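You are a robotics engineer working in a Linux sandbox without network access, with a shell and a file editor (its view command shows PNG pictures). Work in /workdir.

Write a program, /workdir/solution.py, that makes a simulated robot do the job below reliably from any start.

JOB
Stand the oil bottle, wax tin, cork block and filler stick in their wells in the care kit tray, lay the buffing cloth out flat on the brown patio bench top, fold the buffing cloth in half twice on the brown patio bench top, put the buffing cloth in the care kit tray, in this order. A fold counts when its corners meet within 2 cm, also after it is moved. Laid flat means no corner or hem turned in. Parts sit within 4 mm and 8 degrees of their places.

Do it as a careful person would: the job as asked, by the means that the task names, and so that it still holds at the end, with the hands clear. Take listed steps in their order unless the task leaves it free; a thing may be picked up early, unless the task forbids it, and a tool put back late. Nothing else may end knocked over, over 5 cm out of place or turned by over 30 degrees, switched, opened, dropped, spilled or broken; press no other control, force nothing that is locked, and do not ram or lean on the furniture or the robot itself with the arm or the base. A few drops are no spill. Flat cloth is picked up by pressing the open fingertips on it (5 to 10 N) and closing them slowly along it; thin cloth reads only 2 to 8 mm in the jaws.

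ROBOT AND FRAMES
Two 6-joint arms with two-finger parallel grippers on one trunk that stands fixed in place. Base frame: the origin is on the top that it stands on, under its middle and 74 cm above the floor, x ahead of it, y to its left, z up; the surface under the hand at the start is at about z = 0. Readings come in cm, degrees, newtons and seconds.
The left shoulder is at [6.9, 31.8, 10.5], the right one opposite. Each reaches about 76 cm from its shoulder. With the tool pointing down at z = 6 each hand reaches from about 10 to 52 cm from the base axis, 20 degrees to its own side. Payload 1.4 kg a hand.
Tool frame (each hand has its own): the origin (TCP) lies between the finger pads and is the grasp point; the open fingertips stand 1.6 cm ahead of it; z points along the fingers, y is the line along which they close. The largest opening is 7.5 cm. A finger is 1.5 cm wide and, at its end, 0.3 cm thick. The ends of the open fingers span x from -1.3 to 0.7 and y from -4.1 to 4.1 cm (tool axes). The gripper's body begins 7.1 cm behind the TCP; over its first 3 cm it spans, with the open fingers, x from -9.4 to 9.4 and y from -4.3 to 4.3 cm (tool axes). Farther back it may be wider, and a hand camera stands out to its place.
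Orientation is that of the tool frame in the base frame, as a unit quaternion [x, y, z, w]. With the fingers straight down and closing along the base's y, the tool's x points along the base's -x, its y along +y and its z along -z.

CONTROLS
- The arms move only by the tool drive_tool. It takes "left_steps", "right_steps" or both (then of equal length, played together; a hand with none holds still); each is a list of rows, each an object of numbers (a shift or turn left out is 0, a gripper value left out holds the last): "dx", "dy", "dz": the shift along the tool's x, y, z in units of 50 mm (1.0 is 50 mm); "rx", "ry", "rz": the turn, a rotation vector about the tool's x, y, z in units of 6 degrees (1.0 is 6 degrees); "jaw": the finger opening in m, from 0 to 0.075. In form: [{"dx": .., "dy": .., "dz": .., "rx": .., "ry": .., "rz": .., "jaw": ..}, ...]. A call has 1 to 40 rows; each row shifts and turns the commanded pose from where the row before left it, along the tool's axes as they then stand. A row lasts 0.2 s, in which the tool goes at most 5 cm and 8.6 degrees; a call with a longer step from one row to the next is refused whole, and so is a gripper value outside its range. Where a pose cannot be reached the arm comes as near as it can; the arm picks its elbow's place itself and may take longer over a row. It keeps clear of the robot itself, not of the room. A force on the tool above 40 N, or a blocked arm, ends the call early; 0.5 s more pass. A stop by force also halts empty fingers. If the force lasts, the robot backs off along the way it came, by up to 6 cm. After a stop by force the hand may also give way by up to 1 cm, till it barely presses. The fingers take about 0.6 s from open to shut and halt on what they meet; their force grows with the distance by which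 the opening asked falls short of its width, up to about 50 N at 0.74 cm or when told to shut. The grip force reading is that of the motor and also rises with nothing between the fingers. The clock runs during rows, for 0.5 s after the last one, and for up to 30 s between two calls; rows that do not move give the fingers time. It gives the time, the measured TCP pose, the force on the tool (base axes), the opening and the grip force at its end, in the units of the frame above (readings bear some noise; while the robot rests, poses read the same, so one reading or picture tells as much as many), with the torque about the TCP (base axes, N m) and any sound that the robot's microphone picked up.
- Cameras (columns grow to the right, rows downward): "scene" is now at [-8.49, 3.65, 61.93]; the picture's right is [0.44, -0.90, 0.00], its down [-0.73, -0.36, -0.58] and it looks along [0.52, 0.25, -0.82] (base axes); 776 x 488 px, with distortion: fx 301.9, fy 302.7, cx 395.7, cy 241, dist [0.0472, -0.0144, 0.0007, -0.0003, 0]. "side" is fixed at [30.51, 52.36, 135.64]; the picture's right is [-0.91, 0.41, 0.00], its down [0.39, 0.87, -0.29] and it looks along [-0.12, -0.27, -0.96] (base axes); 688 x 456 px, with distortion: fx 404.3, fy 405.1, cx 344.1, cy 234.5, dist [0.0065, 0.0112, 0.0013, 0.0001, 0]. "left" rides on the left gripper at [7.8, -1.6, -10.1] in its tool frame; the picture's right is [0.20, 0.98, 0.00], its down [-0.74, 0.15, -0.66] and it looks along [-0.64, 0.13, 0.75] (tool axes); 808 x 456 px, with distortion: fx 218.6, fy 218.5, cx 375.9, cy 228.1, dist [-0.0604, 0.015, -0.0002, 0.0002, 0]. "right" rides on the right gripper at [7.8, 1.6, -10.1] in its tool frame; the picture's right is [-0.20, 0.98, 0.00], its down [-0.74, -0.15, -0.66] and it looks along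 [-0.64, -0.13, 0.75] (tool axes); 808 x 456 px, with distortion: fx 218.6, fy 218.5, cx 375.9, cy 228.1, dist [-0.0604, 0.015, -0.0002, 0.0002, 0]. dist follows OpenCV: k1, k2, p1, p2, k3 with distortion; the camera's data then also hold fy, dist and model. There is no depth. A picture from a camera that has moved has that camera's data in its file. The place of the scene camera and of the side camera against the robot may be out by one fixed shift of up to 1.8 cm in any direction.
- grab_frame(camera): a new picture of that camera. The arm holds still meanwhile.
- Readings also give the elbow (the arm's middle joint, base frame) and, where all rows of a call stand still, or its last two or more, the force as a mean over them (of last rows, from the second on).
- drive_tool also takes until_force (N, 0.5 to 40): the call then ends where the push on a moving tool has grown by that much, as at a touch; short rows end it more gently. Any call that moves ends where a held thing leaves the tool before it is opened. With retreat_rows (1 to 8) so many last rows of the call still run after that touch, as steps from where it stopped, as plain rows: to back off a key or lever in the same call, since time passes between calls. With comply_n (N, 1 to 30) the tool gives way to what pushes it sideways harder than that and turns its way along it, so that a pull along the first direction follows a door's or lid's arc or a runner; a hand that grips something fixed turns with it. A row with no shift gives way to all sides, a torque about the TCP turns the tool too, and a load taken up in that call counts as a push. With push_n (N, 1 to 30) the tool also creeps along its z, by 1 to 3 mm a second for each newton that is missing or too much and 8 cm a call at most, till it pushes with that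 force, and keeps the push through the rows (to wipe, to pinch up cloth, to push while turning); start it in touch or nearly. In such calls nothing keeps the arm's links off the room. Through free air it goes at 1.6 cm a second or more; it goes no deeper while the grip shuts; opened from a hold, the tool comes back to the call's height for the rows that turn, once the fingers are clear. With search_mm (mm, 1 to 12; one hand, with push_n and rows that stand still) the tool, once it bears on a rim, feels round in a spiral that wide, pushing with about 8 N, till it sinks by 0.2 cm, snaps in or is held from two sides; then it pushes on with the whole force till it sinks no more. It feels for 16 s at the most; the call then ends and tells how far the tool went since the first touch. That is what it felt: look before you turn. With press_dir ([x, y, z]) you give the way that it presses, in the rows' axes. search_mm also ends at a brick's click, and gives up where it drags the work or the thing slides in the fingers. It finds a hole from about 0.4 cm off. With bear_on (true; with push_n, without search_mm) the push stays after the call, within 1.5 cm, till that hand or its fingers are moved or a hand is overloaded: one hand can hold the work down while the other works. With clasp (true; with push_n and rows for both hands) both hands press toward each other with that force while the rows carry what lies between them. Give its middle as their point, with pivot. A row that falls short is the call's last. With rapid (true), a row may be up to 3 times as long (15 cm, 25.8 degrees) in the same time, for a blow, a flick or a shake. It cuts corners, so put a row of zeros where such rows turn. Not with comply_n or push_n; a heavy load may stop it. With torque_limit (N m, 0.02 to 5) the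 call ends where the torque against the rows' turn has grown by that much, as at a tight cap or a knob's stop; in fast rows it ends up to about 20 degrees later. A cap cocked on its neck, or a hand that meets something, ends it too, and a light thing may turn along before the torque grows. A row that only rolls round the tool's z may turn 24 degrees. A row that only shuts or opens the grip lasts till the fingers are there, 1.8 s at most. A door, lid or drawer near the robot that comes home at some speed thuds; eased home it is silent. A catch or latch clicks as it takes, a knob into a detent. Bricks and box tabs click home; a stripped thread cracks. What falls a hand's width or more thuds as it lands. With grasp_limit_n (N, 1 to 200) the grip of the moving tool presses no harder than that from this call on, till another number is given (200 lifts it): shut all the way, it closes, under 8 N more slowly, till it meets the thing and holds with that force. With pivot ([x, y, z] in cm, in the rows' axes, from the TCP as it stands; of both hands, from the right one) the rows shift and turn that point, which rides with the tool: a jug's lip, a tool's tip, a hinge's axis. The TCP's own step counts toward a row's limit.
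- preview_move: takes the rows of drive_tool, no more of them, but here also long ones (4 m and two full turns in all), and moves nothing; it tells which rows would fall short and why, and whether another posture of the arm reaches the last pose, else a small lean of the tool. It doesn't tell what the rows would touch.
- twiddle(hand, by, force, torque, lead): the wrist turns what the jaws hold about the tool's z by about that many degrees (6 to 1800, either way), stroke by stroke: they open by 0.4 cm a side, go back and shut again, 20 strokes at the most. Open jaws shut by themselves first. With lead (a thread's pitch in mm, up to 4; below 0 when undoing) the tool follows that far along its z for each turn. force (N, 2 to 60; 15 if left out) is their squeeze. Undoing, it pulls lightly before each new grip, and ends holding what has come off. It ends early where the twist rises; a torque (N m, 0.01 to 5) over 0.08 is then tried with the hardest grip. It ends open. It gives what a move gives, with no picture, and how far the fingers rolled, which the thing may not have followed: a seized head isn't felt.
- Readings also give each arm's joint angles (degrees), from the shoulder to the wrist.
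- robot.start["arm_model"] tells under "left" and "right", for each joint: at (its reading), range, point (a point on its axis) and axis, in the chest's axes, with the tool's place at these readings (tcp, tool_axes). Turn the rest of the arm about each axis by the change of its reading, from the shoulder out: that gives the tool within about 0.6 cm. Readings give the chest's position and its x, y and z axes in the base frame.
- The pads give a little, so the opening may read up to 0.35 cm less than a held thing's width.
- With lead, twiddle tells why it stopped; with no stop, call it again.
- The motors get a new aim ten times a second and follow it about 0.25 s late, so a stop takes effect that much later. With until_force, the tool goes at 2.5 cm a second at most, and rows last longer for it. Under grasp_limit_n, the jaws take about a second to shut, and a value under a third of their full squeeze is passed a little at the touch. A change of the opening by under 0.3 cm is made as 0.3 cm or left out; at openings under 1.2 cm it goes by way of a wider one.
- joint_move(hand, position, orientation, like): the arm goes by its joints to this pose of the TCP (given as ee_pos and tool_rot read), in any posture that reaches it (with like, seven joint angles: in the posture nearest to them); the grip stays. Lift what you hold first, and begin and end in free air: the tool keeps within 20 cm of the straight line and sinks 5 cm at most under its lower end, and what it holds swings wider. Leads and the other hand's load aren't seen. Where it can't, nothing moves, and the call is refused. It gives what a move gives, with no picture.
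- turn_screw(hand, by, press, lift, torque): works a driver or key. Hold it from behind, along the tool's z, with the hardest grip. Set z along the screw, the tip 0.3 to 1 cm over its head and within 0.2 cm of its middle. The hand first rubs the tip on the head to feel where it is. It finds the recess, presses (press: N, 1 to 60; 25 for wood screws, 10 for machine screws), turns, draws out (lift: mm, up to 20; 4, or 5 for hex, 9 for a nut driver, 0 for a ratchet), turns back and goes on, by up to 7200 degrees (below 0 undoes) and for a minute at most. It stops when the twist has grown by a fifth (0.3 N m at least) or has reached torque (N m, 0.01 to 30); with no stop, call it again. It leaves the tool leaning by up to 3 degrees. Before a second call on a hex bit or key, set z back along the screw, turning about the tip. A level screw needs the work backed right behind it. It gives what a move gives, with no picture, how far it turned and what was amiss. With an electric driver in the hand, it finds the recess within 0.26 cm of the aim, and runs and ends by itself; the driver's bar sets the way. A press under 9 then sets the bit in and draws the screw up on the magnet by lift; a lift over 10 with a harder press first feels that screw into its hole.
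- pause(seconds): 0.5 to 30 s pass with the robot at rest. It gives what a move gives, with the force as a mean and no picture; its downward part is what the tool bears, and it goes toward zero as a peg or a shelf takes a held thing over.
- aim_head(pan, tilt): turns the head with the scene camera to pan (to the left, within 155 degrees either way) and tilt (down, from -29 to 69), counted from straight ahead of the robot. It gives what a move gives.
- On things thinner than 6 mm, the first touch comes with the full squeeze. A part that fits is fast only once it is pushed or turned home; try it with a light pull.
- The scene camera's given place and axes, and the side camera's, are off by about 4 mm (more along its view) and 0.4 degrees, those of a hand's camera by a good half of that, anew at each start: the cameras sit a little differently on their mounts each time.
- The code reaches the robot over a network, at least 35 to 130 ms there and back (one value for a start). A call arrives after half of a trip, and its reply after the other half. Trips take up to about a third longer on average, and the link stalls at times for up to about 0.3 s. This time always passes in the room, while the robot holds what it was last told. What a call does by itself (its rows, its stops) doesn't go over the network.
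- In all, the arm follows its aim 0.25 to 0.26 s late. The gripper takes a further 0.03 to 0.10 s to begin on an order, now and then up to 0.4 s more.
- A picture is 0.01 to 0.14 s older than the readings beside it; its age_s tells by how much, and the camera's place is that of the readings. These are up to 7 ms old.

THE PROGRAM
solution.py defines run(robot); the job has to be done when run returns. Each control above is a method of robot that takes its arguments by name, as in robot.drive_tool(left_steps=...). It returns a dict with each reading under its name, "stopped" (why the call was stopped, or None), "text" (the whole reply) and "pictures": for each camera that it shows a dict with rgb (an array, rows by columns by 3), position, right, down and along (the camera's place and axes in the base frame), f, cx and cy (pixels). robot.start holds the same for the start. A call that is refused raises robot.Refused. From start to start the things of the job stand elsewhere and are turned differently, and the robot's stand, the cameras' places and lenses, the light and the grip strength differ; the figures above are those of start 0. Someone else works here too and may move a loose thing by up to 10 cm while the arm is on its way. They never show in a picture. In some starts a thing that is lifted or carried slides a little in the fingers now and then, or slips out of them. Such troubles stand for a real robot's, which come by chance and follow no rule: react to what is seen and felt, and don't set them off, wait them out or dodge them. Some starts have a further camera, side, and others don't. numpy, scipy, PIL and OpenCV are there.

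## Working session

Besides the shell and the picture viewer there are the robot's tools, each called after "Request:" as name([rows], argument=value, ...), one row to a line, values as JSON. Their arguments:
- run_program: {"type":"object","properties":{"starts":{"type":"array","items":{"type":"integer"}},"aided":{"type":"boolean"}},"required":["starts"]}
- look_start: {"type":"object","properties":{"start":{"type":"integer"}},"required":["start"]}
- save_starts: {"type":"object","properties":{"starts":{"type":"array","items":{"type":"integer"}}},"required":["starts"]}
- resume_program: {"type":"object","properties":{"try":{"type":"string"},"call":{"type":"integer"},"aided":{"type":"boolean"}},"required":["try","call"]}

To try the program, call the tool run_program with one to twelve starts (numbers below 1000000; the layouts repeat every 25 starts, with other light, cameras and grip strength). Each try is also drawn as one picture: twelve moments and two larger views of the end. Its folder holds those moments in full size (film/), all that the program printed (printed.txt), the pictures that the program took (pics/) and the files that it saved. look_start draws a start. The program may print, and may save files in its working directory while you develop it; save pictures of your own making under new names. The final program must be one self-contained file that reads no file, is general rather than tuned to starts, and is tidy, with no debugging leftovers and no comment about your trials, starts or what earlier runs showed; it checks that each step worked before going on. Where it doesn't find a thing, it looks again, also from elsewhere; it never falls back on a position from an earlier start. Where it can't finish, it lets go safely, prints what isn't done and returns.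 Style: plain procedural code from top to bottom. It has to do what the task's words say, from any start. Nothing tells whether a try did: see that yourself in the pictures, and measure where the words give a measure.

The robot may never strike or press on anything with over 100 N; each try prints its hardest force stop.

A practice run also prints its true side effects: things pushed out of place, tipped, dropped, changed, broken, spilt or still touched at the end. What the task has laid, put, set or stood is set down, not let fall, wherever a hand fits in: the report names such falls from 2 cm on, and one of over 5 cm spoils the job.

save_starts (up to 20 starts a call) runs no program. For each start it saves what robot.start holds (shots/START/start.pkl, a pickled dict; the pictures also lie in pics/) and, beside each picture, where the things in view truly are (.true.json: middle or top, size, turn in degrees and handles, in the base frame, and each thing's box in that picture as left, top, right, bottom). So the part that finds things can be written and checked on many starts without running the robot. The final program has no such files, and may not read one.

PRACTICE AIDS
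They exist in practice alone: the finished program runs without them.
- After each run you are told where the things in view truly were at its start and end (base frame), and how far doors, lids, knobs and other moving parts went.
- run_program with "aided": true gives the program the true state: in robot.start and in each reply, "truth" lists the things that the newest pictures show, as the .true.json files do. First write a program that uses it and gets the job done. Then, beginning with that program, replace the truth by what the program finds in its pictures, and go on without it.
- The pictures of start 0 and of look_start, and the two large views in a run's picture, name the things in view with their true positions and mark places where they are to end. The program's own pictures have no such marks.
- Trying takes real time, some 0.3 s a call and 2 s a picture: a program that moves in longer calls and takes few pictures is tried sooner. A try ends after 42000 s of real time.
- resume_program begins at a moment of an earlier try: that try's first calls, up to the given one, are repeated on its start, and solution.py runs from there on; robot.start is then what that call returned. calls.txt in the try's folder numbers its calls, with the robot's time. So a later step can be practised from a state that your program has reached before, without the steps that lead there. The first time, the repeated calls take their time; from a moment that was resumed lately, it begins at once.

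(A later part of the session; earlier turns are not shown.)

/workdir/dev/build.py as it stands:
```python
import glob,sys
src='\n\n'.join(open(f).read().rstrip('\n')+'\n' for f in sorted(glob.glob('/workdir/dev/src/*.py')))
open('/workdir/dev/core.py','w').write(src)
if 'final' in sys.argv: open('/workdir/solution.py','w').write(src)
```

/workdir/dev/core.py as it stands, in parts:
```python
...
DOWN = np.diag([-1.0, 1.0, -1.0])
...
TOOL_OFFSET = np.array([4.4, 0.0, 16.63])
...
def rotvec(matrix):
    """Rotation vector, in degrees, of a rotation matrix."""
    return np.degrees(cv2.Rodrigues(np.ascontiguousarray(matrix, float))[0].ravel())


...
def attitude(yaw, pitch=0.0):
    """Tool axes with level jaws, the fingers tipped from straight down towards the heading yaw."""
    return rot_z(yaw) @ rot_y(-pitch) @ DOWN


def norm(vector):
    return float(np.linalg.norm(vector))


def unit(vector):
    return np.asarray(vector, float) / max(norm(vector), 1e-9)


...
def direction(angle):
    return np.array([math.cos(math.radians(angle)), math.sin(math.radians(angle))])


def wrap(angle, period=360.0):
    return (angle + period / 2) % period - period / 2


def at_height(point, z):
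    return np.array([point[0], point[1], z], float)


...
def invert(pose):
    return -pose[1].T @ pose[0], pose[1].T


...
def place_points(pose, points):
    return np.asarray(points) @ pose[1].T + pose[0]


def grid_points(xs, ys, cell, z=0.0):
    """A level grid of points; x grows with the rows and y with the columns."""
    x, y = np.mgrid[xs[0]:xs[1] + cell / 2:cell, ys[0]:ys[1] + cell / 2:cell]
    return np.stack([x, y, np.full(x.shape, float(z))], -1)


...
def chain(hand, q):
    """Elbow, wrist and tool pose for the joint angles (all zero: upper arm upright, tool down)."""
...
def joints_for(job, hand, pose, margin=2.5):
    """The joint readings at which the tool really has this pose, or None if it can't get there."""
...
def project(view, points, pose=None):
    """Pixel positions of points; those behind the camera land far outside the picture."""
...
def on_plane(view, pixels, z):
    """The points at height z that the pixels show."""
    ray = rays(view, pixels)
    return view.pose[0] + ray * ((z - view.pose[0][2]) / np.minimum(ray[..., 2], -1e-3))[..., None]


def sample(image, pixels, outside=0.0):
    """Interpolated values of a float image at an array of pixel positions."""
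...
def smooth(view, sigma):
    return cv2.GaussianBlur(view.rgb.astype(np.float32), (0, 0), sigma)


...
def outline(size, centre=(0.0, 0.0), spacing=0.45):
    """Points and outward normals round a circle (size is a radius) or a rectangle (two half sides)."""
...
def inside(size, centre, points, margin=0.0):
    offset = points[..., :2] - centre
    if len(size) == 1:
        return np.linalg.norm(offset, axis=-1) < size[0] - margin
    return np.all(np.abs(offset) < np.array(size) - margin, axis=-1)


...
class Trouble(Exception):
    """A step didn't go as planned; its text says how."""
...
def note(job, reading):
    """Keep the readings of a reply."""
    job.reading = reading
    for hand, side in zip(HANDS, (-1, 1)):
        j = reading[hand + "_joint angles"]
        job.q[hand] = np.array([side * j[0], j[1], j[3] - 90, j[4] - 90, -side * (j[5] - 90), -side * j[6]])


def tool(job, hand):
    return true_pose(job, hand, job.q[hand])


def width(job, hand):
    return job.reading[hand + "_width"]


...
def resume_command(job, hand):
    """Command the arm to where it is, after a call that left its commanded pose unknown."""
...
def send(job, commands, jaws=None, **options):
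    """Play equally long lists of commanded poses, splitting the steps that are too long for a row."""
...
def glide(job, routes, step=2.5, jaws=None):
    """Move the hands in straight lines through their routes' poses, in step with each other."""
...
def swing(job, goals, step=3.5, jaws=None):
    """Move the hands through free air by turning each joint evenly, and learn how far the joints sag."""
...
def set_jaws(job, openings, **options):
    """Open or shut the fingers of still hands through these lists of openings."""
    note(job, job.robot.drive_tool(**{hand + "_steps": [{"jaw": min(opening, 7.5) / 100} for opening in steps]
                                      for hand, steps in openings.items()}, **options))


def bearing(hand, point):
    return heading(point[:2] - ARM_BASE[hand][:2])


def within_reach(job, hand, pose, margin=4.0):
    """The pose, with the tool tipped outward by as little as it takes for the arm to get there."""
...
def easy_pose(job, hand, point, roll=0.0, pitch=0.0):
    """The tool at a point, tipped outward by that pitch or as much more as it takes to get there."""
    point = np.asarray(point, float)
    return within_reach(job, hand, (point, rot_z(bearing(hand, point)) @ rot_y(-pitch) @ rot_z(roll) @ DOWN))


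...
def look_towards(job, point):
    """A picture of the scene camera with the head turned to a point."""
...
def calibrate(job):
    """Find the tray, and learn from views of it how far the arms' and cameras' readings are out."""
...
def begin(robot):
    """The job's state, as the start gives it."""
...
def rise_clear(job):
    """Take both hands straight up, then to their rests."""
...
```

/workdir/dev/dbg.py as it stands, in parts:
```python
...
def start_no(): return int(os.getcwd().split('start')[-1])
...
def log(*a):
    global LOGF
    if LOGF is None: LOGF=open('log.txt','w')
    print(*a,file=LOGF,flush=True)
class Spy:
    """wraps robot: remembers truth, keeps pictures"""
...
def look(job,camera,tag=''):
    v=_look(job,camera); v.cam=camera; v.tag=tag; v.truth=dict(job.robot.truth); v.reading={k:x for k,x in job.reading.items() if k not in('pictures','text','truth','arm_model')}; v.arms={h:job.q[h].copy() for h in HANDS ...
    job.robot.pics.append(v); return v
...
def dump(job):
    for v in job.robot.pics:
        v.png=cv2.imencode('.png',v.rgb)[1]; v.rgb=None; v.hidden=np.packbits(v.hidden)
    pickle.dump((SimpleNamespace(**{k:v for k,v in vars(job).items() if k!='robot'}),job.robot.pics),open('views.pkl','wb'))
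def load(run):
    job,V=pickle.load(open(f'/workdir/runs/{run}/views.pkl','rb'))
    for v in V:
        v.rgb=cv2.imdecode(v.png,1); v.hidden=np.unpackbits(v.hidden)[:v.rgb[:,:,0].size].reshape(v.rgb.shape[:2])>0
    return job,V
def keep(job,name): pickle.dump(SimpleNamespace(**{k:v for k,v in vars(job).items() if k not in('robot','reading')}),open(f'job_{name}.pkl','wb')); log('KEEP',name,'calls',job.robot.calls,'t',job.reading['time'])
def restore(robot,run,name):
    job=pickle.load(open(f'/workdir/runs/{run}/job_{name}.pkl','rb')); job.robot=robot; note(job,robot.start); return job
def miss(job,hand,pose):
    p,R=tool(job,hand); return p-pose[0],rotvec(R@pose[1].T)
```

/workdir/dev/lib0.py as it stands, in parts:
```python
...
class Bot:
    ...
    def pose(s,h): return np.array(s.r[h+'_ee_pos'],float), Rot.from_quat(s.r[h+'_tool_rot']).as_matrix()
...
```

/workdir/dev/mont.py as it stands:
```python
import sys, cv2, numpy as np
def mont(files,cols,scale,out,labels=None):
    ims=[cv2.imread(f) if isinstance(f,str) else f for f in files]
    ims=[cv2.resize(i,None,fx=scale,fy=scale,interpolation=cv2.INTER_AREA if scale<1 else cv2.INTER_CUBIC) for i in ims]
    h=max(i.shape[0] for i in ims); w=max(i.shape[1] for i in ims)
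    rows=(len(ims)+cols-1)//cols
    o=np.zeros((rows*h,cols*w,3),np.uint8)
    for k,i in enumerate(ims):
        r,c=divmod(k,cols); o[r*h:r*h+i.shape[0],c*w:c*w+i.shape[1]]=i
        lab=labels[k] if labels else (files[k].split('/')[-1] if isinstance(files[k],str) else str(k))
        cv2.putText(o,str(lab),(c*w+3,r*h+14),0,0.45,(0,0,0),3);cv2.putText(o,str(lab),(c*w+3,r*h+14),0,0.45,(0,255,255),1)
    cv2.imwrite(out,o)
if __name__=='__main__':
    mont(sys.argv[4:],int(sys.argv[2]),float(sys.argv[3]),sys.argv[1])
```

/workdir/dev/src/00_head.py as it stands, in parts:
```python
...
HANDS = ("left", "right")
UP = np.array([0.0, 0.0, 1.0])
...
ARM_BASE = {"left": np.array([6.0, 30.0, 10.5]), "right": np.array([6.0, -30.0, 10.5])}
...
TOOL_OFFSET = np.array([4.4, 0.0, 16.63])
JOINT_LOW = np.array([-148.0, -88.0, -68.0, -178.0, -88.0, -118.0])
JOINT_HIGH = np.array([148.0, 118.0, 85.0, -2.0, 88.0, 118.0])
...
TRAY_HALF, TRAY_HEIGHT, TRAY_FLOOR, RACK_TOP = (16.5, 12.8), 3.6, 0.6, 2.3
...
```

View /workdir/dev/m1.png

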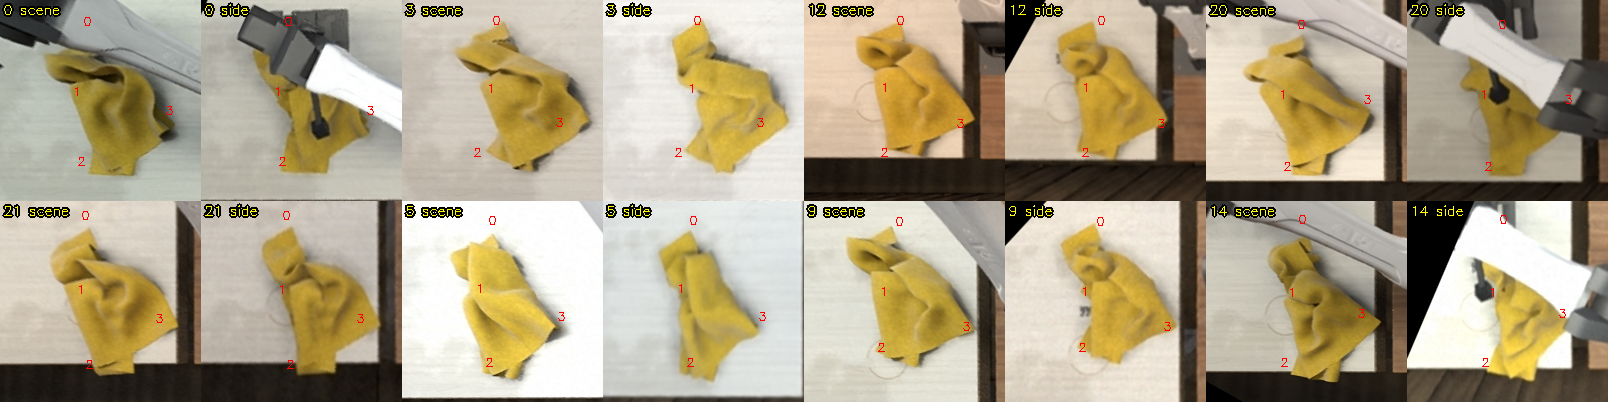

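```bash
cd /workdir/dev; cat > src/70_cloth.py <<'E'
# --------------------------------------------------------------------------- seeing and pinching the cloth


def yellowness(view):
    """Near 1 on the cloth, near 0 on wood and on white."""
    r, g, b = cv2.split(smooth(view, 0.7))
    return np.clip(((g - b) / (g + b + 12) - 0.2) / 0.24, 0, 1) * np.clip((g / (r + 3) - 0.56) / 0.08, 0, 1)


def cloth_region(job, view, z=0.2):
    """The largest yellow patch outside the tray, as a map of the level z with its outline, or None."""
    ground = grid_points((-25, 75), (-75, 100), 0.25, z)
    mask = sample(yellowness(view) * ~view.hidden, project(view, ground)) > 0.5
    mask &= ~inside(np.add(TRAY_HALF, 0.5), (0, 0), place_points(invert(job.tray), ground))
    mask = cv2.morphologyEx(mask.astype(np.uint8), cv2.MORPH_OPEN, np.ones((3, 3)))
    contours = cv2.findContours(mask, cv2.RETR_EXTERNAL, cv2.CHAIN_APPROX_NONE)[0]
    contour = max(contours, key=cv2.contourArea, default=None)
    if contour is None or cv2.contourArea(contour) / 16 < 40:
        return None
    mask = cv2.drawContours(np.zeros_like(mask), [contour], 0, 1, -1)
    depth = cv2.distanceTransform(mask, cv2.DIST_L2, 5) / 4
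    return SimpleNamespace(view=view, outline=ground[contour[:, 0, 1], contour[:, 0, 0], :2], area=mask.sum() / 16,
                           points=ground[mask > 0][:, :2], depth=depth[mask > 0])


def tip_pose(point, axes):
    """The tool's pose with the fingertips at a point."""
    return np.asarray(point, float) - axes @ FINGERTIP, axes


def tip_of(pose):
    return pose[0] + pose[1] @ FINGERTIP


def pinch_axes(job, hand, point, jaw_heading):
    """The most upright tool axes that reach a point on the bench with the jaws along that heading, or None."""
    yaw = bearing(hand, point) + wrap(jaw_heading + 90 - bearing(hand, point), 180)
    for pitch in range(5, 41, 3):
        axes = attitude(yaw, pitch)
        if all(joints_for(job, hand, tip_pose(at_height(point, z), axes), 3) is not None for z in (-1.5, 5)):
            return axes
    return None


def pinch(job, hand, point, axes, opening=4.0):
    """Press the open fingertips on the cloth and close them along it; tells whether they hold cloth."""
    glide(job, {hand: [tip_pose(at_height(point, z), axes) for z in (4, 0.2)]}, 1.8, {hand: opening})
    press = dict(push_n=7, press_dir=(-axes[2]).tolist())
    note(job, job.robot.drive_tool(**{hand + "_steps": [{}] * 4}, **press))
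    set_jaws(job, {hand: [*np.linspace(opening, 1.3, 4)[1:], 0]}, **press)
    return holds_cloth(job, hand)


def lift_off(job, hands, height=3.5):
    """Lift hands that have been pressing down."""
    send(job, {hand: [(job.command[hand][0] + UP * height * share, job.command[hand][1]) for share in (0.3, 0.65, 1)]
               for hand in hands})
    for hand in hands:
        resume_command(job, hand)


def holds_cloth(job, hand):
    return width(job, hand) > 0.1
E
python3 - <<'E'
s=open('src/00_head.py').read()
s=s.replace("JOINT_LOW =","FINGERTIP = np.array([0.1, 0.0, 1.6])\nJOINT_LOW =")
open('src/00_head.py','w').write(s)
E
python3 build.py
cat >> dbg.py <<'E'
def cloth(job,tag,cam='side'):
    look(job,cam,tag); t=job.robot.truth['buffing cloth']; C=np.array(t['own_corners'])
    log('CLOTH',tag,'' if 'buffing cloth' in job.robot.seen else 'STALE',C.tolist(),t['lies_open'],'w',width(job,'left'),width(job,'right'),'tips',*[tip_of(tool(job,h)).round(1) for h in HANDS],'t',job.reading['time'],'calls',job.robot.calls)
    return C
def tips(job,routes,step=2.5,yaws=None,pitch=20,jaws=None):
    """move fingertips along points; tool heads along bearing"""
    out={}
    for h,pts in routes.items():
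        pts=np.array([tip_of(tool(job,h))]+[np.array(p,float) for p in pts]); out[h]=[]
        for a,b in zip(pts,pts[1:]):
            for t in (.25,.5,.75,1):
                p=a+(b-a)*t; R=attitude(yaws[h] if yaws else bearing(h,p),pitch)
                R=within_reach(job,h,tip_pose(p,R),6)[1]; out[h].append(within_reach(job,h,tip_pose(p,R)))
    glide(job,out,step,jaws)
E
cat > ../solution.py <<'E'
import sys; sys.path.insert(0,'/workdir/dev')
from dbg import *
def at(h,r,a,z): return at_height(ARM_BASE[h][:2]+r*direction(a),z)
def run(robot):
    job=begin(Spy(robot))
    try:
        rise_clear(job); calibrate(job); keep(job,'cal')
        swing(job,{'left':easy_pose(job,'left',at('left',32,-5,26))})
        C=cloth(job,'heap'); reg=cloth_region(job,look_towards(job,(10,60)),1.0); c=reg.points.mean(0); log('heap',c,reg.area)
        d=unit(C[0,:2]-c); ok=reg.depth>2.2; p=reg.points[ok][np.argmax(reg.points[ok]@d)]; log('p',p)
        ax=attitude(bearing('left',p),8)
        swing(job,{'left':easy_pose(job,'left',at_height(p,18),pitch=20)},jaws={'left':4.5}); swing(job,{'left':tip_pose(at_height(p,9),ax)})
        log('pinch',pinch(job,'left',p,ax,4.5)); lift_off(job,['left']); cloth(job,'got')
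        y0=job.tray[0][1]-12.8; a=bearing('left',p)
        tips(job,{'left':[at_height(p,20),at('left',30,a,52)]},3.5)
        a1=bearing('left',np.array([24,y0-14]))
        tips(job,{'left':[at('left',30,b,52) for b in np.linspace(a,a1,5)[1:]]+[(24,y0-14,47)]},4)
        note(job,robot.pause(seconds=1)); job.robot.calls+=1; cloth(job,'hang')
        tips(job,{'left':[(50,y0-17,16)]},2.5); cloth(job,'tail'); keep(job,'tail')
        reg=cloth_region(job,look_towards(job,(36,-18)))
        tail=reg.outline[np.argmin(reg.outline[:,0])]; log('tail',tail)
    except Trouble as e: log('TROUBLE',e)
    finally: dump(job)
E
```

```text
(no output)
```

```bash
cd /workdir/dev; python3 - <<'E'
import json,glob
for s in range(25):
    T={}
    for f in glob.glob(f'../shots/{s}/pics/*.true.json'):
        j=json.load(open(f)); j=j if isinstance(j,list) else j['things']
        for t in j:
            if 'centre' in t: T[t['name']]=t['centre']
    print(s,'tray',T['care kit tray'][:2],'min y',min((v[1],v[0]) for k,v in T.items() if k.split()[-1] in('bottle','tin','block','stick')),end=' | ')
E
```

```text
Traceback (most recent call last):
  File "<stdin>", line 8, in <module>
KeyError: 'care kit tray'
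```

```bash
cd /workdir/dev; head -c 900 ../shots/3/pics/*scene.true.json; cat > truth.py <<'E'
import json,glob,numpy as np
def things(s):
    T={}
    for f in glob.glob(f'/workdir/shots/{s}/pics/*.true.json'):
        j=json.load(open(f)); j=j if isinstance(j,list) else j['things']
        for t in j:
            if 'centre' in t or 'middle' in t or t['name'] not in T: T[t['name']]=t
    return T
E
python3 - <<'E'
import sys; sys.path.insert(0,'/workdir/dev')
from truth import *
for s in range(25):
    T=things(s); g=lambda t:t.get('centre') or t.get('middle') or t.get('top')
    print(s,'tray',g(T['care kit tray'])[:2],'min y',min((g(v)[1],g(v)[0]) for k,v in T.items() if k.split()[-1] in('bottle','tin','block','stick')),end=' | ')
E
```

```text
{"time_s": 0.0, "things": [{"name": "worktop oil bottle", "centre": [55.5, 34.7, 5.2], "size": [3.9, 3.9, 10.4], "yaw": 19.0, "tilt": 0, "foot_top_z": [0.0, 10.4], "box": [404, 191, 417, 207]}, {"name": "wax tin", "centre": [54.6, 17.0, 1.9], "size": [5.4, 5.4, 3.8], "yaw": 84.0, "tilt": 0, "foot_top_z": [0.0, 3.8], "box": [453, 208, 474, 230]}, {"name": "cork block", "centre": [43.9, -9.1, 1.9], "size": [3.6, 5.6, 3.8], "yaw": 10.0, "tilt": 0, "foot_top_z": [0.0, 3.8], "box": [536, 270, 568, 296]}, {"name": "filler stick", "centre": [51.9, 7.6, 3.4], "size": [1.8, 1.8, 6.8], "yaw": 30.0, "tilt": 0, "foot_top_z": [0.0, 6.8], "box": [487, 222, 500, 243]}, {"name": "buffing cloth", "centre": [12.0, 70.8, 2.0], "corners": [[25.5, 74.9, 0.3], [21.4, 80.2, 0.1], [-2.0, 69.0, 0.7], [7.4, 59.2, 0.1]], "top_z": 6.9, "own_corners": [[25.5, 74.9, 0.3], [13.2, 75.7, 0.1], [1.7, 78.3, 0.1], [7.1, 630 tray [28.6, 17.0] min y (-4.7, 45.4) | 1 tray [32.5, 17.0] min y (-4.2, 54.7) | 2 tray [28.6, 17.0] min y (-0.2, 38.1) | 3 tray [32.5, 22.0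] min y (-9.1, 43.9) | 4 tray [32.5, 17.0] min y (-9.8, 46.5) | 5 tray [32.5, 17.0] min y (-10.5, 39.8) | 6 tray [27.5, 12.0] min y (-11.5, 42.0) | 7 tray [28.6, 17.0] min y (-5.6, 52.4) | 8 tray [27.5, 12.0] min y (-13.8, 42.1) | 9 tray [32.5, 17.0] min y (-7.7, 43.8) | 10 tray [32.5, 17.0] min y (-7.3, 42.9) | 11 tray [32.5, 12.0] min y (-14.8, 42.1) | 12 tray [27.5, 12.0] min y (-11.7, 45.8) | 13 tray [32.5, 17.0] min y (-9.1, 47.6) | 14 tray [28.6, 17.0] min y (-11.7, 50.0) | 15 tray [32.5, 17.0] min y (-10.0, 54.7) | 16 tray [32.5, 17.0] min y (-0.2, 54.4) | 17 tray [32.5, 17.0] min y (-9.6, 49.4) | 18 tray [32.5, 22.0] min y (-4.1, 55.8) | 19 tray [32.5, 17.0] min y (-2.0, 54.1) | 20 tray [32.5, 22.0] min y (-3.4, 48.0) | 21 tray [32.5, 17.0] min y (8.0, 58.3) | 22 tray [32.5, 17.0] min y (-14.4, 48.9) | 23 tray [28.6, 17.0] min y (-12.1, 47.1) | 24 tray [28.6, 17.0] min y (-1.0, 45.8) | 
```

Request:
run_program(starts=[21,16,19], aided=true)

```text
start 21: the program ran to its end; ended at 103 s after 56 calls; force stops 0; side effects: ck cloth is still touched; picture: runs/013_start21/film.png
truly, at the start (base frame, cm): worktop oil bottle middle [52.4, 38.5, 5.2], turned -26.0 degrees; wax tin middle [58.3, 8.0, 1.9], turned -71.0 degrees; cork block middle [56.2, 18.0, 1.9], turned 177.0 degrees; filler stick middle [44.3, 40.6, 3.4], turned -152.0 degrees; buffing cloth middle [3.2, 60.0, 2.0], its own corners [[16.9, 63.7, 0.3], [3.6, 64.4, 0.1], [-10.0, 63.0, -1.0], [-1.7, 50.4, 0.1]], 24% lying open; brown patio bench top top [27.0, -15.0, 0.0], turned -90.0 degrees; care kit tray top [28.6, 17.0, 0.6], turned -90.0 degrees; care kit tray middle [32.5, 17.0, 1.8], turned 90.0 degrees
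truly, at the end (base frame, cm): worktop oil bottle middle [52.4, 38.5, 5.2], turned -26.0 degrees; wax tin middle [58.3, 8.0, 1.9], turned -71.0 degrees; cork block middle [56.2, 18.0, 1.9], turned 177.0 degrees; filler stick middle [44.3, 40.6, 3.4], turned -152.0 degrees; buffing cloth middle [42.8, -11.9, 5.2], its own corners [[44.0, -15.2, 11.2], [39.3, -13.9, 0.1], [29.8, -11.2, 0.1], [35.0, -14.5, 2.3]], 16% lying open; brown patio bench top top [27.0, -15.0, 0.0], turned -90.0 degrees; care kit tray top [28.6, 17.0, 0.6], turned -90.0 degrees; care kit carton middle [4.5, -61.0, 5.5], turned 96.0 degrees; care kit tray middle [32.5, 17.0, 1.8], turned 90.0 degrees

start 16: the program ran to its end; ended at 100 s after 56 calls; force stops 0; side effects: ck cloth is still touched; picture: runs/013_start16/film.png
truly, at the start (base frame, cm): worktop oil bottle middle [56.7, 10.5, 5.2], turned -87.0 degrees; wax tin middle [54.4, -0.2, 1.9], turned -94.0 degrees; cork block middle [39.0, 37.7, 1.9], turned 78.0 degrees; filler stick middle [52.5, 29.7, 3.4], turned -128.0 degrees; buffing cloth middle [7.5, 63.5, 2.1], its own corners [[19.2, 67.2, 0.1], [7.0, 69.5, 0.1], [-3.2, 69.6, 0.3], [3.3, 54.6, 0.2]], 23% lying open; brown patio bench top top [27.0, -15.0, 0.0], turned -90.0 degrees; care kit tray top [28.6, 17.0, 0.6], turned -90.0 degrees; care kit tray middle [32.5, 17.0, 1.8], turned 90.0 degrees
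truly, at the end (base frame, cm): worktop oil bottle middle [56.7, 10.5, 5.2], turned -87.0 degrees; wax tin middle [54.4, -0.2, 1.9], turned -94.0 degrees; cork block middle [39.0, 37.7, 1.9], turned 78.0 degrees; filler stick middle [52.5, 29.7, 3.4], turned -128.0 degrees; buffing cloth middle [47.6, -12.5, 7.2], its own corners [[45.8, -12.8, 12.9], [46.0, -14.2, 0.1], [38.9, -6.0, 0.1], [44.5, -11.3, 1.7]], 19% lying open; brown patio bench top top [27.0, -15.0, 0.0], turned -90.0 degrees; care kit tray top [28.6, 17.0, 0.6], turned -90.0 degrees; care kit carton middle [4.5, -61.0, 5.5], turned 96.0 degrees; care kit tray middle [32.5, 17.0, 1.8], turned 90.0 degrees

start 19: the program ran to its end; ended at 102 s after 56 calls; force stops 0; side effects: ck cloth is still touched; picture: runs/013_start19/film.png
truly, at the start (base frame, cm): worktop oil bottle middle [45.1, 33.7, 5.2], turned -167.0 degrees; wax tin middle [54.1, -2.0, 1.9], turned 5.0 degrees; cork block middle [53.9, 11.1, 1.9], turned -116.0 degrees; filler stick middle [56.9, 19.7, 3.4], turned -114.0 degrees; buffing cloth middle [7.1, 63.3, 2.0], its own corners [[18.7, 68.1, 0.2], [5.1, 68.9, 0.1], [-4.9, 68.3, 0.1], [2.0, 54.2, 0.1]], 22% lying open; brown patio bench top top [27.0, -15.0, 0.0], turned -90.0 degrees; care kit tray top [28.6, 17.0, 0.6], turned -90.0 degrees; care kit tray middle [32.5, 17.0, 1.8], turned 90.0 degrees
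truly, at the end (base frame, cm): worktop oil bottle middle [45.1, 33.7, 5.2], turned -167.0 degrees; wax tin middle [54.1, -2.0, 1.9], turned 5.0 degrees; cork block middle [53.9, 11.1, 1.9], turned -116.0 degrees; filler stick middle [56.9, 19.7, 3.4], turned -114.0 degrees; buffing cloth middle [39.7, -9.9, 4.6], its own corners [[49.4, -14.0, 13.6], [35.2, -16.0, 2.5], [22.7, -9.3, 0.1], [36.9, -9.8, 0.3]], 19% lying open; brown patio bench top top [27.0, -15.0, 0.0], turned -90.0 degrees; care kit tray top [28.6, 17.0, 0.6], turned -90.0 degrees; care kit carton middle [4.5, -61.0, 5.5], turned 96.0 degrees; care kit tray middle [32.5, 17.0, 1.8], turned 90.0 degrees
```

```bash
cd /workdir; cat > dev/show.py <<'E'
"""show.py run[,run] [tagfilter] : top views of the logged scene/side pictures"""
import sys; sys.path.insert(0,'/workdir/dev')
from dbg import *
from mont import mont
import glob
def top(v,xs=(5,65),ys=(-58,12),cell=.22,z=0.2):
    G=grid_points(xs,ys,cell,z)[::-1,::-1]; im=sample(v.rgb.astype(np.float32),project(v,G)).astype(np.uint8)[:,:,::-1].copy()
    t=v.truth.get('buffing cloth')
    if t:
        for k,p in enumerate(t['own_corners']):
            p=on_plane(v,project(v,np.array(p,float)),z); c=(int((G[0,0,1]-p[1])/cell),int((G[0,0,0]-p[0])/cell)); cv2.circle(im,c,2,(0,0,255),-1); cv2.putText(im,str(k),(c[0]+3,c[1]),0,.4,(255,0,0),1)
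    return im
if __name__=='__main__':
    ims=[];lab=[]; tags=sys.argv[2].split(',') if len(sys.argv)>2 else None
    for d in sorted(sum([glob.glob(f'/workdir/runs/{r}*') for r in sys.argv[1].split(',')],[])):
        run=d.split('/')[-1]; job,V=load(run)
        for v in V:
            if v.tag and (not tags or any(v.tag.startswith(t) for t in tags)):
                if v.cam=='side': v.pose=v.given[0]+job.scene_error[:3],v.given[1]
                ims.append(top(v) if v.cam not in HANDS else cv2.resize(v.rgb[20:340,170:580,::-1],(319,273))); lab.append(run[9:]+' '+v.tag)
    mont(ims,int(sys.argv[3]) if len(sys.argv)>3 else min(5,len(ims)),float(sys.argv[4]) if len(sys.argv)>4 else 1,'/workdir/dev/m1.png',lab)
E
tail -n 20 runs/013*/log.txt; python3 dev/show.py 013 tail
```

```text
==> runs/013_start16/log.txt <==
KEEP cal calls 36 t 57.2
CLOTH heap  [[19.2, 67.2, 0.1], [7.0, 69.5, 0.1], [-3.2, 69.6, 0.3], [3.3, 54.6, 0.2]] 0.23 w 7.5 7.5 tips [38.3 26.9 24.4] [ 16.6 -59.   22.7] t 60.4 calls 38
heap [ 5.99 62.12] 239.3125
p [12.25 63.75]
pinch True
CLOTH got  [[20.6, 69.0, 0.2], [7.0, 69.8, 0.1], [-3.3, 69.6, 0.3], [2.6, 54.2, 0.1]] 0.23 w 0.32 7.5 tips [12.2 63.   1.1] [ 16.4 -58.9  22.7] t 80.0 calls 48
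CLOTH hang  [[20.5, -9.1, 42.7], [28.6, -11.2, 22.4], [24.5, -10.2, 14.7], [21.3, -11.0, 30.6]] 0.09 w 0.27 7.5 tips [ 24.2 -10.1  46.1] [ 16.3 -58.9  22.6] t 93.0 calls 52
CLOTH tail  [[45.7, -12.9, 12.8], [46.0, -14.2, 0.1], [38.9, -6.0, 0.1], [43.9, -11.7, 1.7]] 0.19 w 0.27 7.5 tips [ 49.7 -12.6  16. ] [ 16.3 -58.9  22.6] t 97.3 calls 54
KEEP tail calls 54 t 97.3
tail [ 35.75 -10.5 ]

==> runs/013_start19/log.txt <==
KEEP cal calls 36 t 57.8
CLOTH heap  [[18.7, 68.1, 0.2], [5.1, 68.9, 0.1], [-4.9, 68.3, 0.1], [2.0, 54.2, 0.1]] 0.22 w 7.49 7.49 tips [38.6 27.2 24.3] [ 16.4 -58.8  22.7] t 60.9 calls 38
heap [ 7.51 62.24] 262.75
p [14.25 71.25]
pinch True
CLOTH got  [[15.8, 68.7, 0.3], [5.2, 68.9, 0.1], [-4.9, 68.3, 0.1], [2.0, 54.2, 0.1]] 0.21 w 0.38 7.49 tips [14.1 70.7  1.4] [ 16.3 -58.7  22.6] t 82.0 calls 48
CLOTH hang  [[23.8, -11.8, 43.7], [23.2, -14.1, 23.4], [22.3, -10.0, 3.4], [26.1, -8.4, 15.2]] 0.1 w 0.38 7.49 tips [24.4 -9.9 46.3] [ 16.2 -58.7  22.5] t 95.3 calls 52
CLOTH tail  [[49.4, -13.9, 13.5], [35.2, -16.0, 2.5], [22.7, -9.3, 0.1], [36.8, -9.8, 0.3]] 0.19 w 0.38 7.49 tips [ 50.  -12.8  16.2] [ 16.2 -58.7  22.6] t 99.7 calls 54
KEEP tail calls 54 t 99.7
tail [24.   -8.75]

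==> runs/013_start21/log.txt <==
KEEP cal calls 36 t 58.7
CLOTH heap  [[16.9, 63.7, 0.3], [3.6, 64.4, 0.1], [-10.0, 63.0, -1.0], [-1.7, 50.4, 0.1]] 0.24 w 7.49 7.49 tips [38.6 27.  24.2] [ 16.5 -58.7  22.6] t 61.9 calls 38
heap [ 1.67 58.16] 264.875
p [ 8.25 64.75]
pinch True
CLOTH got  [[16.6, 65.8, 0.2], [4.2, 64.5, 0.1], [-10.1, 62.9, -1.0], [-1.5, 50.4, 0.1]] 0.23 w 0.38 7.49 tips [ 8.1 64.   2. ] [ 16.4 -58.6  22.5] t 82.7 calls 48
CLOTH hang  [[17.9, -11.3, 41.2], [26.1, -14.8, 23.0], [23.0, -12.3, 8.3], [19.0, -11.1, 23.0]] 0.09 w 0.3 7.49 tips [23.9 -9.9 46.4] [ 16.3 -58.6  22.5] t 96.1 calls 52
CLOTH tail  [[43.8, -15.1, 11.2], [39.3, -13.9, 0.1], [29.8, -11.2, 0.1], [35.0, -14.5, 2.3]] 0.16 w 0.3 7.49 tips [ 49.8 -12.5  16.1] [ 16.3 -58.6  22.5] t 100.6 calls 54
KEEP tail calls 54 t 100.6
tail [ 30.25 -12.75]
```

View /workdir/dev/m1.png

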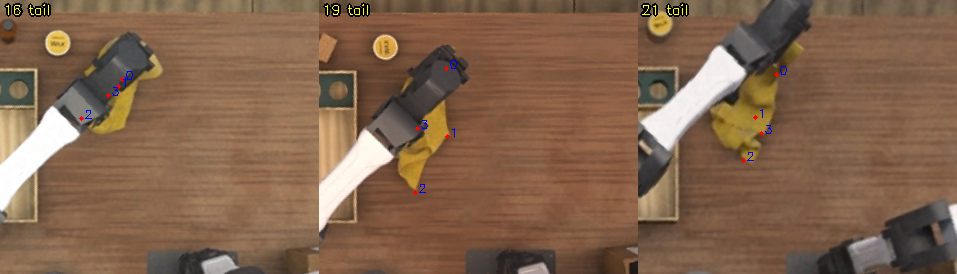

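```bash
cd /workdir; cat >> dev/dbg.py <<'E'
def at(h,r,a,z): return at_height(ARM_BASE[h][:2]+r*direction(a),z)
def grab_at(job,h,p,jaw_heading,opening=4.0,high=12):
    ax=pinch_axes(job,h,p,jaw_heading); assert ax is not None,('unreach',p)
    swing(job,{h:within_reach(job,h,tip_pose(at_height(p,high),ax))},jaws={h:opening})
    ok=pinch(job,h,p,ax,opening); log('pinch',h,p,rotvec(ax@DOWN),ok,width(job,h),job.reading[h+'_gripper_force']); return ok
def corner_point(reg,tip,depth):
    ok=reg.depth>depth; P=reg.points[ok]; return P[np.argmin(np.linalg.norm(P-tip[:2],axis=1))]
def lay(job,yl,yr,x0,x1,z,step=2.5,yaws={'left':0,'right':0},zend=1.5):
    Y={'left':yl,'right':yr}
    tips(job,{h:[at_height(tip_of(tool(job,h)),z*.6),(x0,Y[h],z)] for h in HANDS},3,yaws)
    cloth(job,'up')
    tips(job,{h:[(x0+(x1-x0)*.8,Y[h],5),(x1,Y[h],zend)] for h in HANDS},step,yaws,pitch=8)
E
cat > solution.py <<'E'
import sys; sys.path.insert(0,'/workdir/dev')
from dbg import *
def run(robot):
    job=restore(Spy(robot),'013_start19','tail')
    try:
        y0=job.tray[0][1]-12.8
        reg=cloth_region(job,look_towards(job,(36,-18)))
        tail=reg.outline[np.argmin(reg.outline[:,0])]; p=corner_point(reg,tail,1.8)
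        swing(job,{'right':easy_pose(job,'right',(25,-25,18))})
        grab_at(job,'right',p,90,3.2); lift_off(job,['right']); cloth(job,'A')
        tips(job,{'left':[(46,-8,25)],'right':[(32,-28,22)]})
        lay(job,y0-9,y0-48,48,22,28); C=cloth(job,'laid'); cloth(job,'laid','scene'); keep(job,'laid')
    except Trouble as e: log('TROUBLE',e)
    finally: dump(job)
E
```

```text
(no output)
```

Request:
resume_program(try="013_start19", call=54, aided=true)

```text
start 19: the program ran to its end; ended at 128 s after 16 calls; force stops 0; side effects: ck cloth is still touched; picture: runs/014_start19/film.png
truly, at the start (base frame, cm): worktop oil bottle middle [45.1, 33.7, 5.2], turned -167.0 degrees; wax tin middle [54.1, -2.0, 1.9], turned 5.0 degrees; cork block middle [53.9, 11.1, 1.9], turned -116.0 degrees; filler stick middle [56.9, 19.7, 3.4], turned -114.0 degrees; buffing cloth middle [7.1, 63.3, 2.0], its own corners [[18.7, 68.1, 0.2], [5.1, 68.9, 0.1], [-4.9, 68.3, 0.1], [2.0, 54.2, 0.1]], 22% lying open; brown patio bench top top [27.0, -15.0, 0.0], turned -90.0 degrees; care kit tray top [28.6, 17.0, 0.6], turned -90.0 degrees; care kit tray middle [32.5, 17.0, 1.8], turned 90.0 degrees
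truly, at the end (base frame, cm): worktop oil bottle middle [45.1, 33.7, 5.2], turned -167.0 degrees; wax tin middle [54.1, -2.0, 1.9], turned 5.0 degrees; cork block middle [53.9, 11.1, 1.9], turned -116.0 degrees; filler stick middle [56.9, 19.7, 3.4], turned -114.0 degrees; buffing cloth middle [32.6, -6.1, 1.5], its own corners [[22.4, -5.7, 1.7], [37.6, -11.1, 3.5], [26.9, -12.8, 0.1], [40.6, -5.5, 0.4]], 20% lying open; brown patio bench top top [27.0, -15.0, 0.0], turned -90.0 degrees; care kit tray top [28.6, 17.0, 0.6], turned -90.0 degrees; care kit carton middle [4.5, -61.0, 5.5], turned 96.0 degrees; care kit tray middle [32.5, 17.0, 1.8], turned 90.0 degrees
```

```bash
cd /workdir; tail -n 20 runs/014*/log.txt; python3 dev/show.py 014
```

```text
pinch right [29.   -8.75] [ 0. -5.  0.] False 0.0 39.3
CLOTH A  [[49.5, -14.0, 13.7], [35.6, -16.5, 1.8], [22.7, -9.3, 0.1], [37.0, -9.8, 0.3]] 0.19 w 0.38 0.0 tips [ 50.2 -12.9  16.4] [ 28.  -15.8   1.9] t 115.5 calls 10
CLOTH up  [[47.9, -7.4, 24.7], [41.7, -13.3, 5.8], [26.6, -12.7, 0.1], [39.7, -7.0, 0.4]] 0.16 w 0.38 0.0 tips [47.9 -5.1 26.9] [ 48.2 -43.9  27.9] t 123.7 calls 13
CLOTH laid  [[22.4, -5.7, 1.7], [37.6, -11.1, 3.5], [26.9, -12.8, 0.1], [40.6, -5.5, 0.4]] 0.2 w 0.38 0.0 tips [22.2 -4.7  1.5] [ 22.1 -43.9   1.6] t 128.0 calls 15
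CLOTH laid  [[22.4, -5.7, 1.7], [37.6, -11.1, 3.5], [26.9, -12.8, 0.1], [40.6, -5.5, 0.4]] 0.2 w 0.38 0.0 tips [22.2 -4.7  1.5] [ 22.1 -43.9   1.6] t 128.0 calls 16
KEEP laid calls 16 t 128.0
```

View /workdir/dev/m1.png

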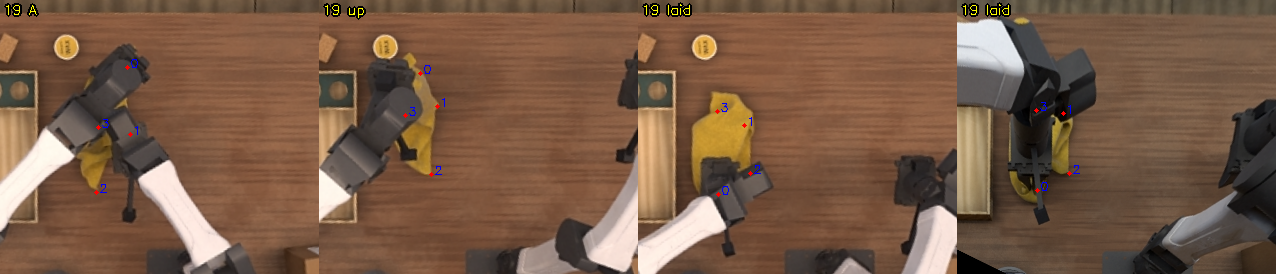

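```bash
cd /workdir; tail -n 17 runs/014_start19/calls.txt | cut -c1-200; ls runs/014_start19/film runs/014_start19/pics | head -30; python3 - <<'E'
import sys; sys.path.insert(0,'/workdir/dev')
from dbg import *
job,V=load('014_start19')
v=[v for v in V if v.tag=='A'][0]
for h in HANDS:
    e,w,(p,R)=chain(h,v.arms[h]); print(h,v.arms[h],'elbow',e,'wrist',w,'tcp',p,'j5',p-R@TOOL_OFFSET)
cv2.imwrite('dev/m1.png',np.hstack([cv2.resize(V[0].rgb[:,:,::-1],(700,440)),cv2.resize(v.rgb[150:400,250:550,::-1],(528,440))]))
E
```

```text
54 99.8 s grab_frame
55 102.0 s aim_head
56 102.1 s grab_frame
57 106.0 s drive_tool
58 107.7 s drive_tool
59 110.7 s drive_tool
60 112.1 s drive_tool
61 113.5 s drive_tool
62 114.7 s drive_tool
63 115.5 s joint_move
64 115.6 s grab_frame
65 119.1 s drive_tool
66 123.7 s drive_tool
67 123.8 s grab_frame
68 128.0 s drive_tool
69 128.1 s grab_frame
70 128.1 s grab_frame
runs/014_start19/film:
00_0s.png
01_11s.png
02_23s.png
03_37s.png
04_49s.png
05_63s.png
06_69s.png
07_87s.png
08_100s.png
09_108s.png
10_124s.png
11_128s.png

runs/014_start19/pics:
070_side.json
070_side.png
072_scene.json
072_scene.png
082_side.json
082_side.png
086_side.json
086_side.png
088_side.json
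088_side.png
089_scene.json
089_scene.png
left [-44.2  45.3 -49.6 -47.3  -0.2  -0.4] elbow [20.89 15.52 29.07] wrist [38.08 -1.2  36.89] tcp [ 49.6  -12.44  18.52] j5 [42.24 -5.24 32.29]
right [ 32.5   7.7  25.1 -38.5  -2.2 -24.9] elbow [ 10.67 -27.02  36.66] wrist [ 30.78 -14.21  28.43] tcp [ 28.8  -14.04   4.07] j5 [ 31.4  -13.82  21.07]
```

View /workdir/dev/m1.png

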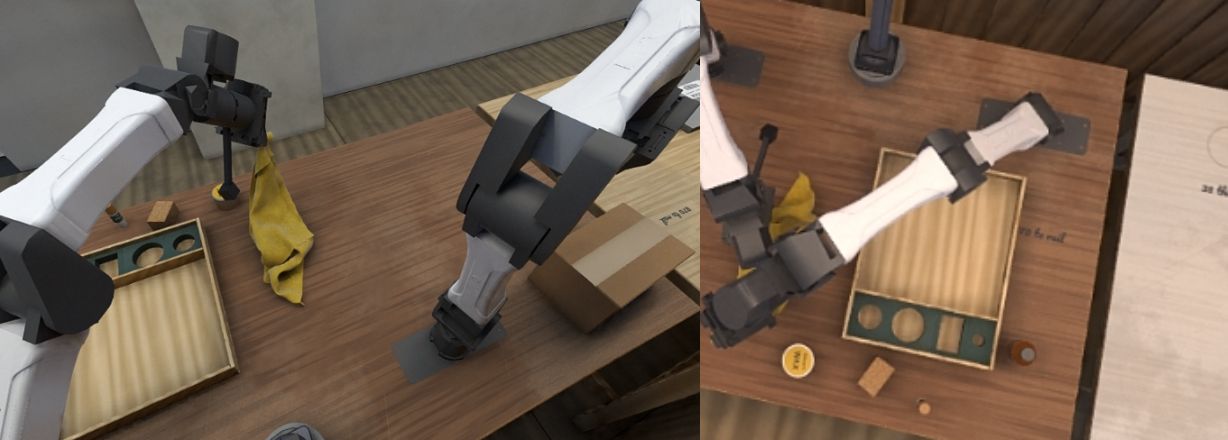

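```bash
cd /workdir; cat >> dev/src/70_cloth.py <<'E'


def hanging_tip(views, grip):
    """The lowest tip of the cloth that hangs from a grip, and a point 2 cm up it, from its outlines in the views."""
    points = np.mgrid[-12:12:0.4, -12:12:0.4, 1:grip[2] - 14:0.4].reshape(3, -1).T + at_height(grip, 0)
    for view in views:
        points = points[sample(np.maximum(yellowness(view), view.hidden), project(view, points)) > 0.5]
    if len(points) < 200:
        raise Trouble("the hanging cloth isn't in sight")
    rise = points[:, 2] - np.sort(points[:, 2])[2]
    tip = points[rise < 0.3].mean(0)
    return tip, points[(np.abs(rise - 1.8) < 0.5) & (np.linalg.norm(points - tip, axis=1) < 5)].mean(0)
E
python3 dev/build.py
cat >> dev/dbg.py <<'E'
def air_grasp(job,h,holder):
    grip=tip_of(tool(job,holder)); b=bearing(h,grip); views=[]
    for side in (-1,1):
        p=at_height(grip[:2]-11*direction(b+side*32),max(17,grip[2]-32))
        pose=within_reach(job,h,(p,attitude(b+side*18,50)))
        swing(job,{h:pose},jaws={h:7.5}); views.append(look(job,h,'air'))
    views.append(look_towards(job,grip+[8,0,0])); views[-1].tag='airscene'
    tip,g=hanging_tip(views,grip); C=np.array(job.robot.truth['buffing cloth']['own_corners']); log('tip',tip,g,'true',C[np.argmin(C[:,2])])
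    R=attitude(bearing(h,g),55); d=at_height(direction(bearing(h,g)),0)
    swing(job,{h:within_reach(job,h,(g-8*d,R))}); glide(job,{h:[within_reach(job,h,(g+.3*d,R))]},2)
    log('miss',*miss(job,h,(g,R))); look(job,h,'before')
    set_jaws(job,{h:[4,2,0]}); look(job,h,'shut'); log('air',width(job,h)); return grip[2]-g[2]
def heap(job,mode):
    swing(job,{'left':easy_pose(job,'left',at('left',32,-5,26))})
    C=cloth(job,'heap'); reg=cloth_region(job,look_towards(job,(10,60)),1.0); c=reg.points.mean(0)
    d=unit(C[mode,:2]-c); ok=reg.depth>2.0; p=reg.points[ok][np.argmax(reg.points[ok]@d)]; log('p',p)
    ax=attitude(bearing('left',p),8)
    swing(job,{'left':easy_pose(job,'left',at_height(p,18),pitch=20)},jaws={'left':4.5}); swing(job,{'left':tip_pose(at_height(p,9),ax)})
    log('pinch',pinch(job,'left',p,ax,4.0)); lift_off(job,['left'])
    y0=job.tray[0][1]-12.8; a=bearing('left',p)
    tips(job,{'left':[at_height(p,20),at('left',30,a,52)]},3.5)
    a1=bearing('left',np.array([30,y0-12]))
    tips(job,{'left':[at('left',30,b,52) for b in np.linspace(a,a1,5)[1:]]+[(30,y0-12,52)]},4)
E
cat > solution.py <<'E'
import sys; sys.path.insert(0,'/workdir/dev')
from dbg import *
def run(robot):
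    job=begin(Spy(robot))
    try:
        rise_clear(job); calibrate(job)
        y0=job.tray[0][1]-12.8
        heap(job,{21:0,16:3,19:0,46:3,24:0,2:3}[start_no()]); cloth(job,'hang'); keep(job,'hang')
        L=air_grasp(job,'right','left'); cloth(job,'took'); keep(job,'took')
        d=L-1.5
        tips(job,{'left':[(36,y0-8,36)],'right':[(36,y0-8-d*.75,26)]})
        lay(job,y0-8,y0-8-d,48,22,29); C=cloth(job,'laid'); keep(job,'laid')
    except Trouble as e: log('TROUBLE',e)
    finally: dump(job)
E
```

```text
(no output)
```

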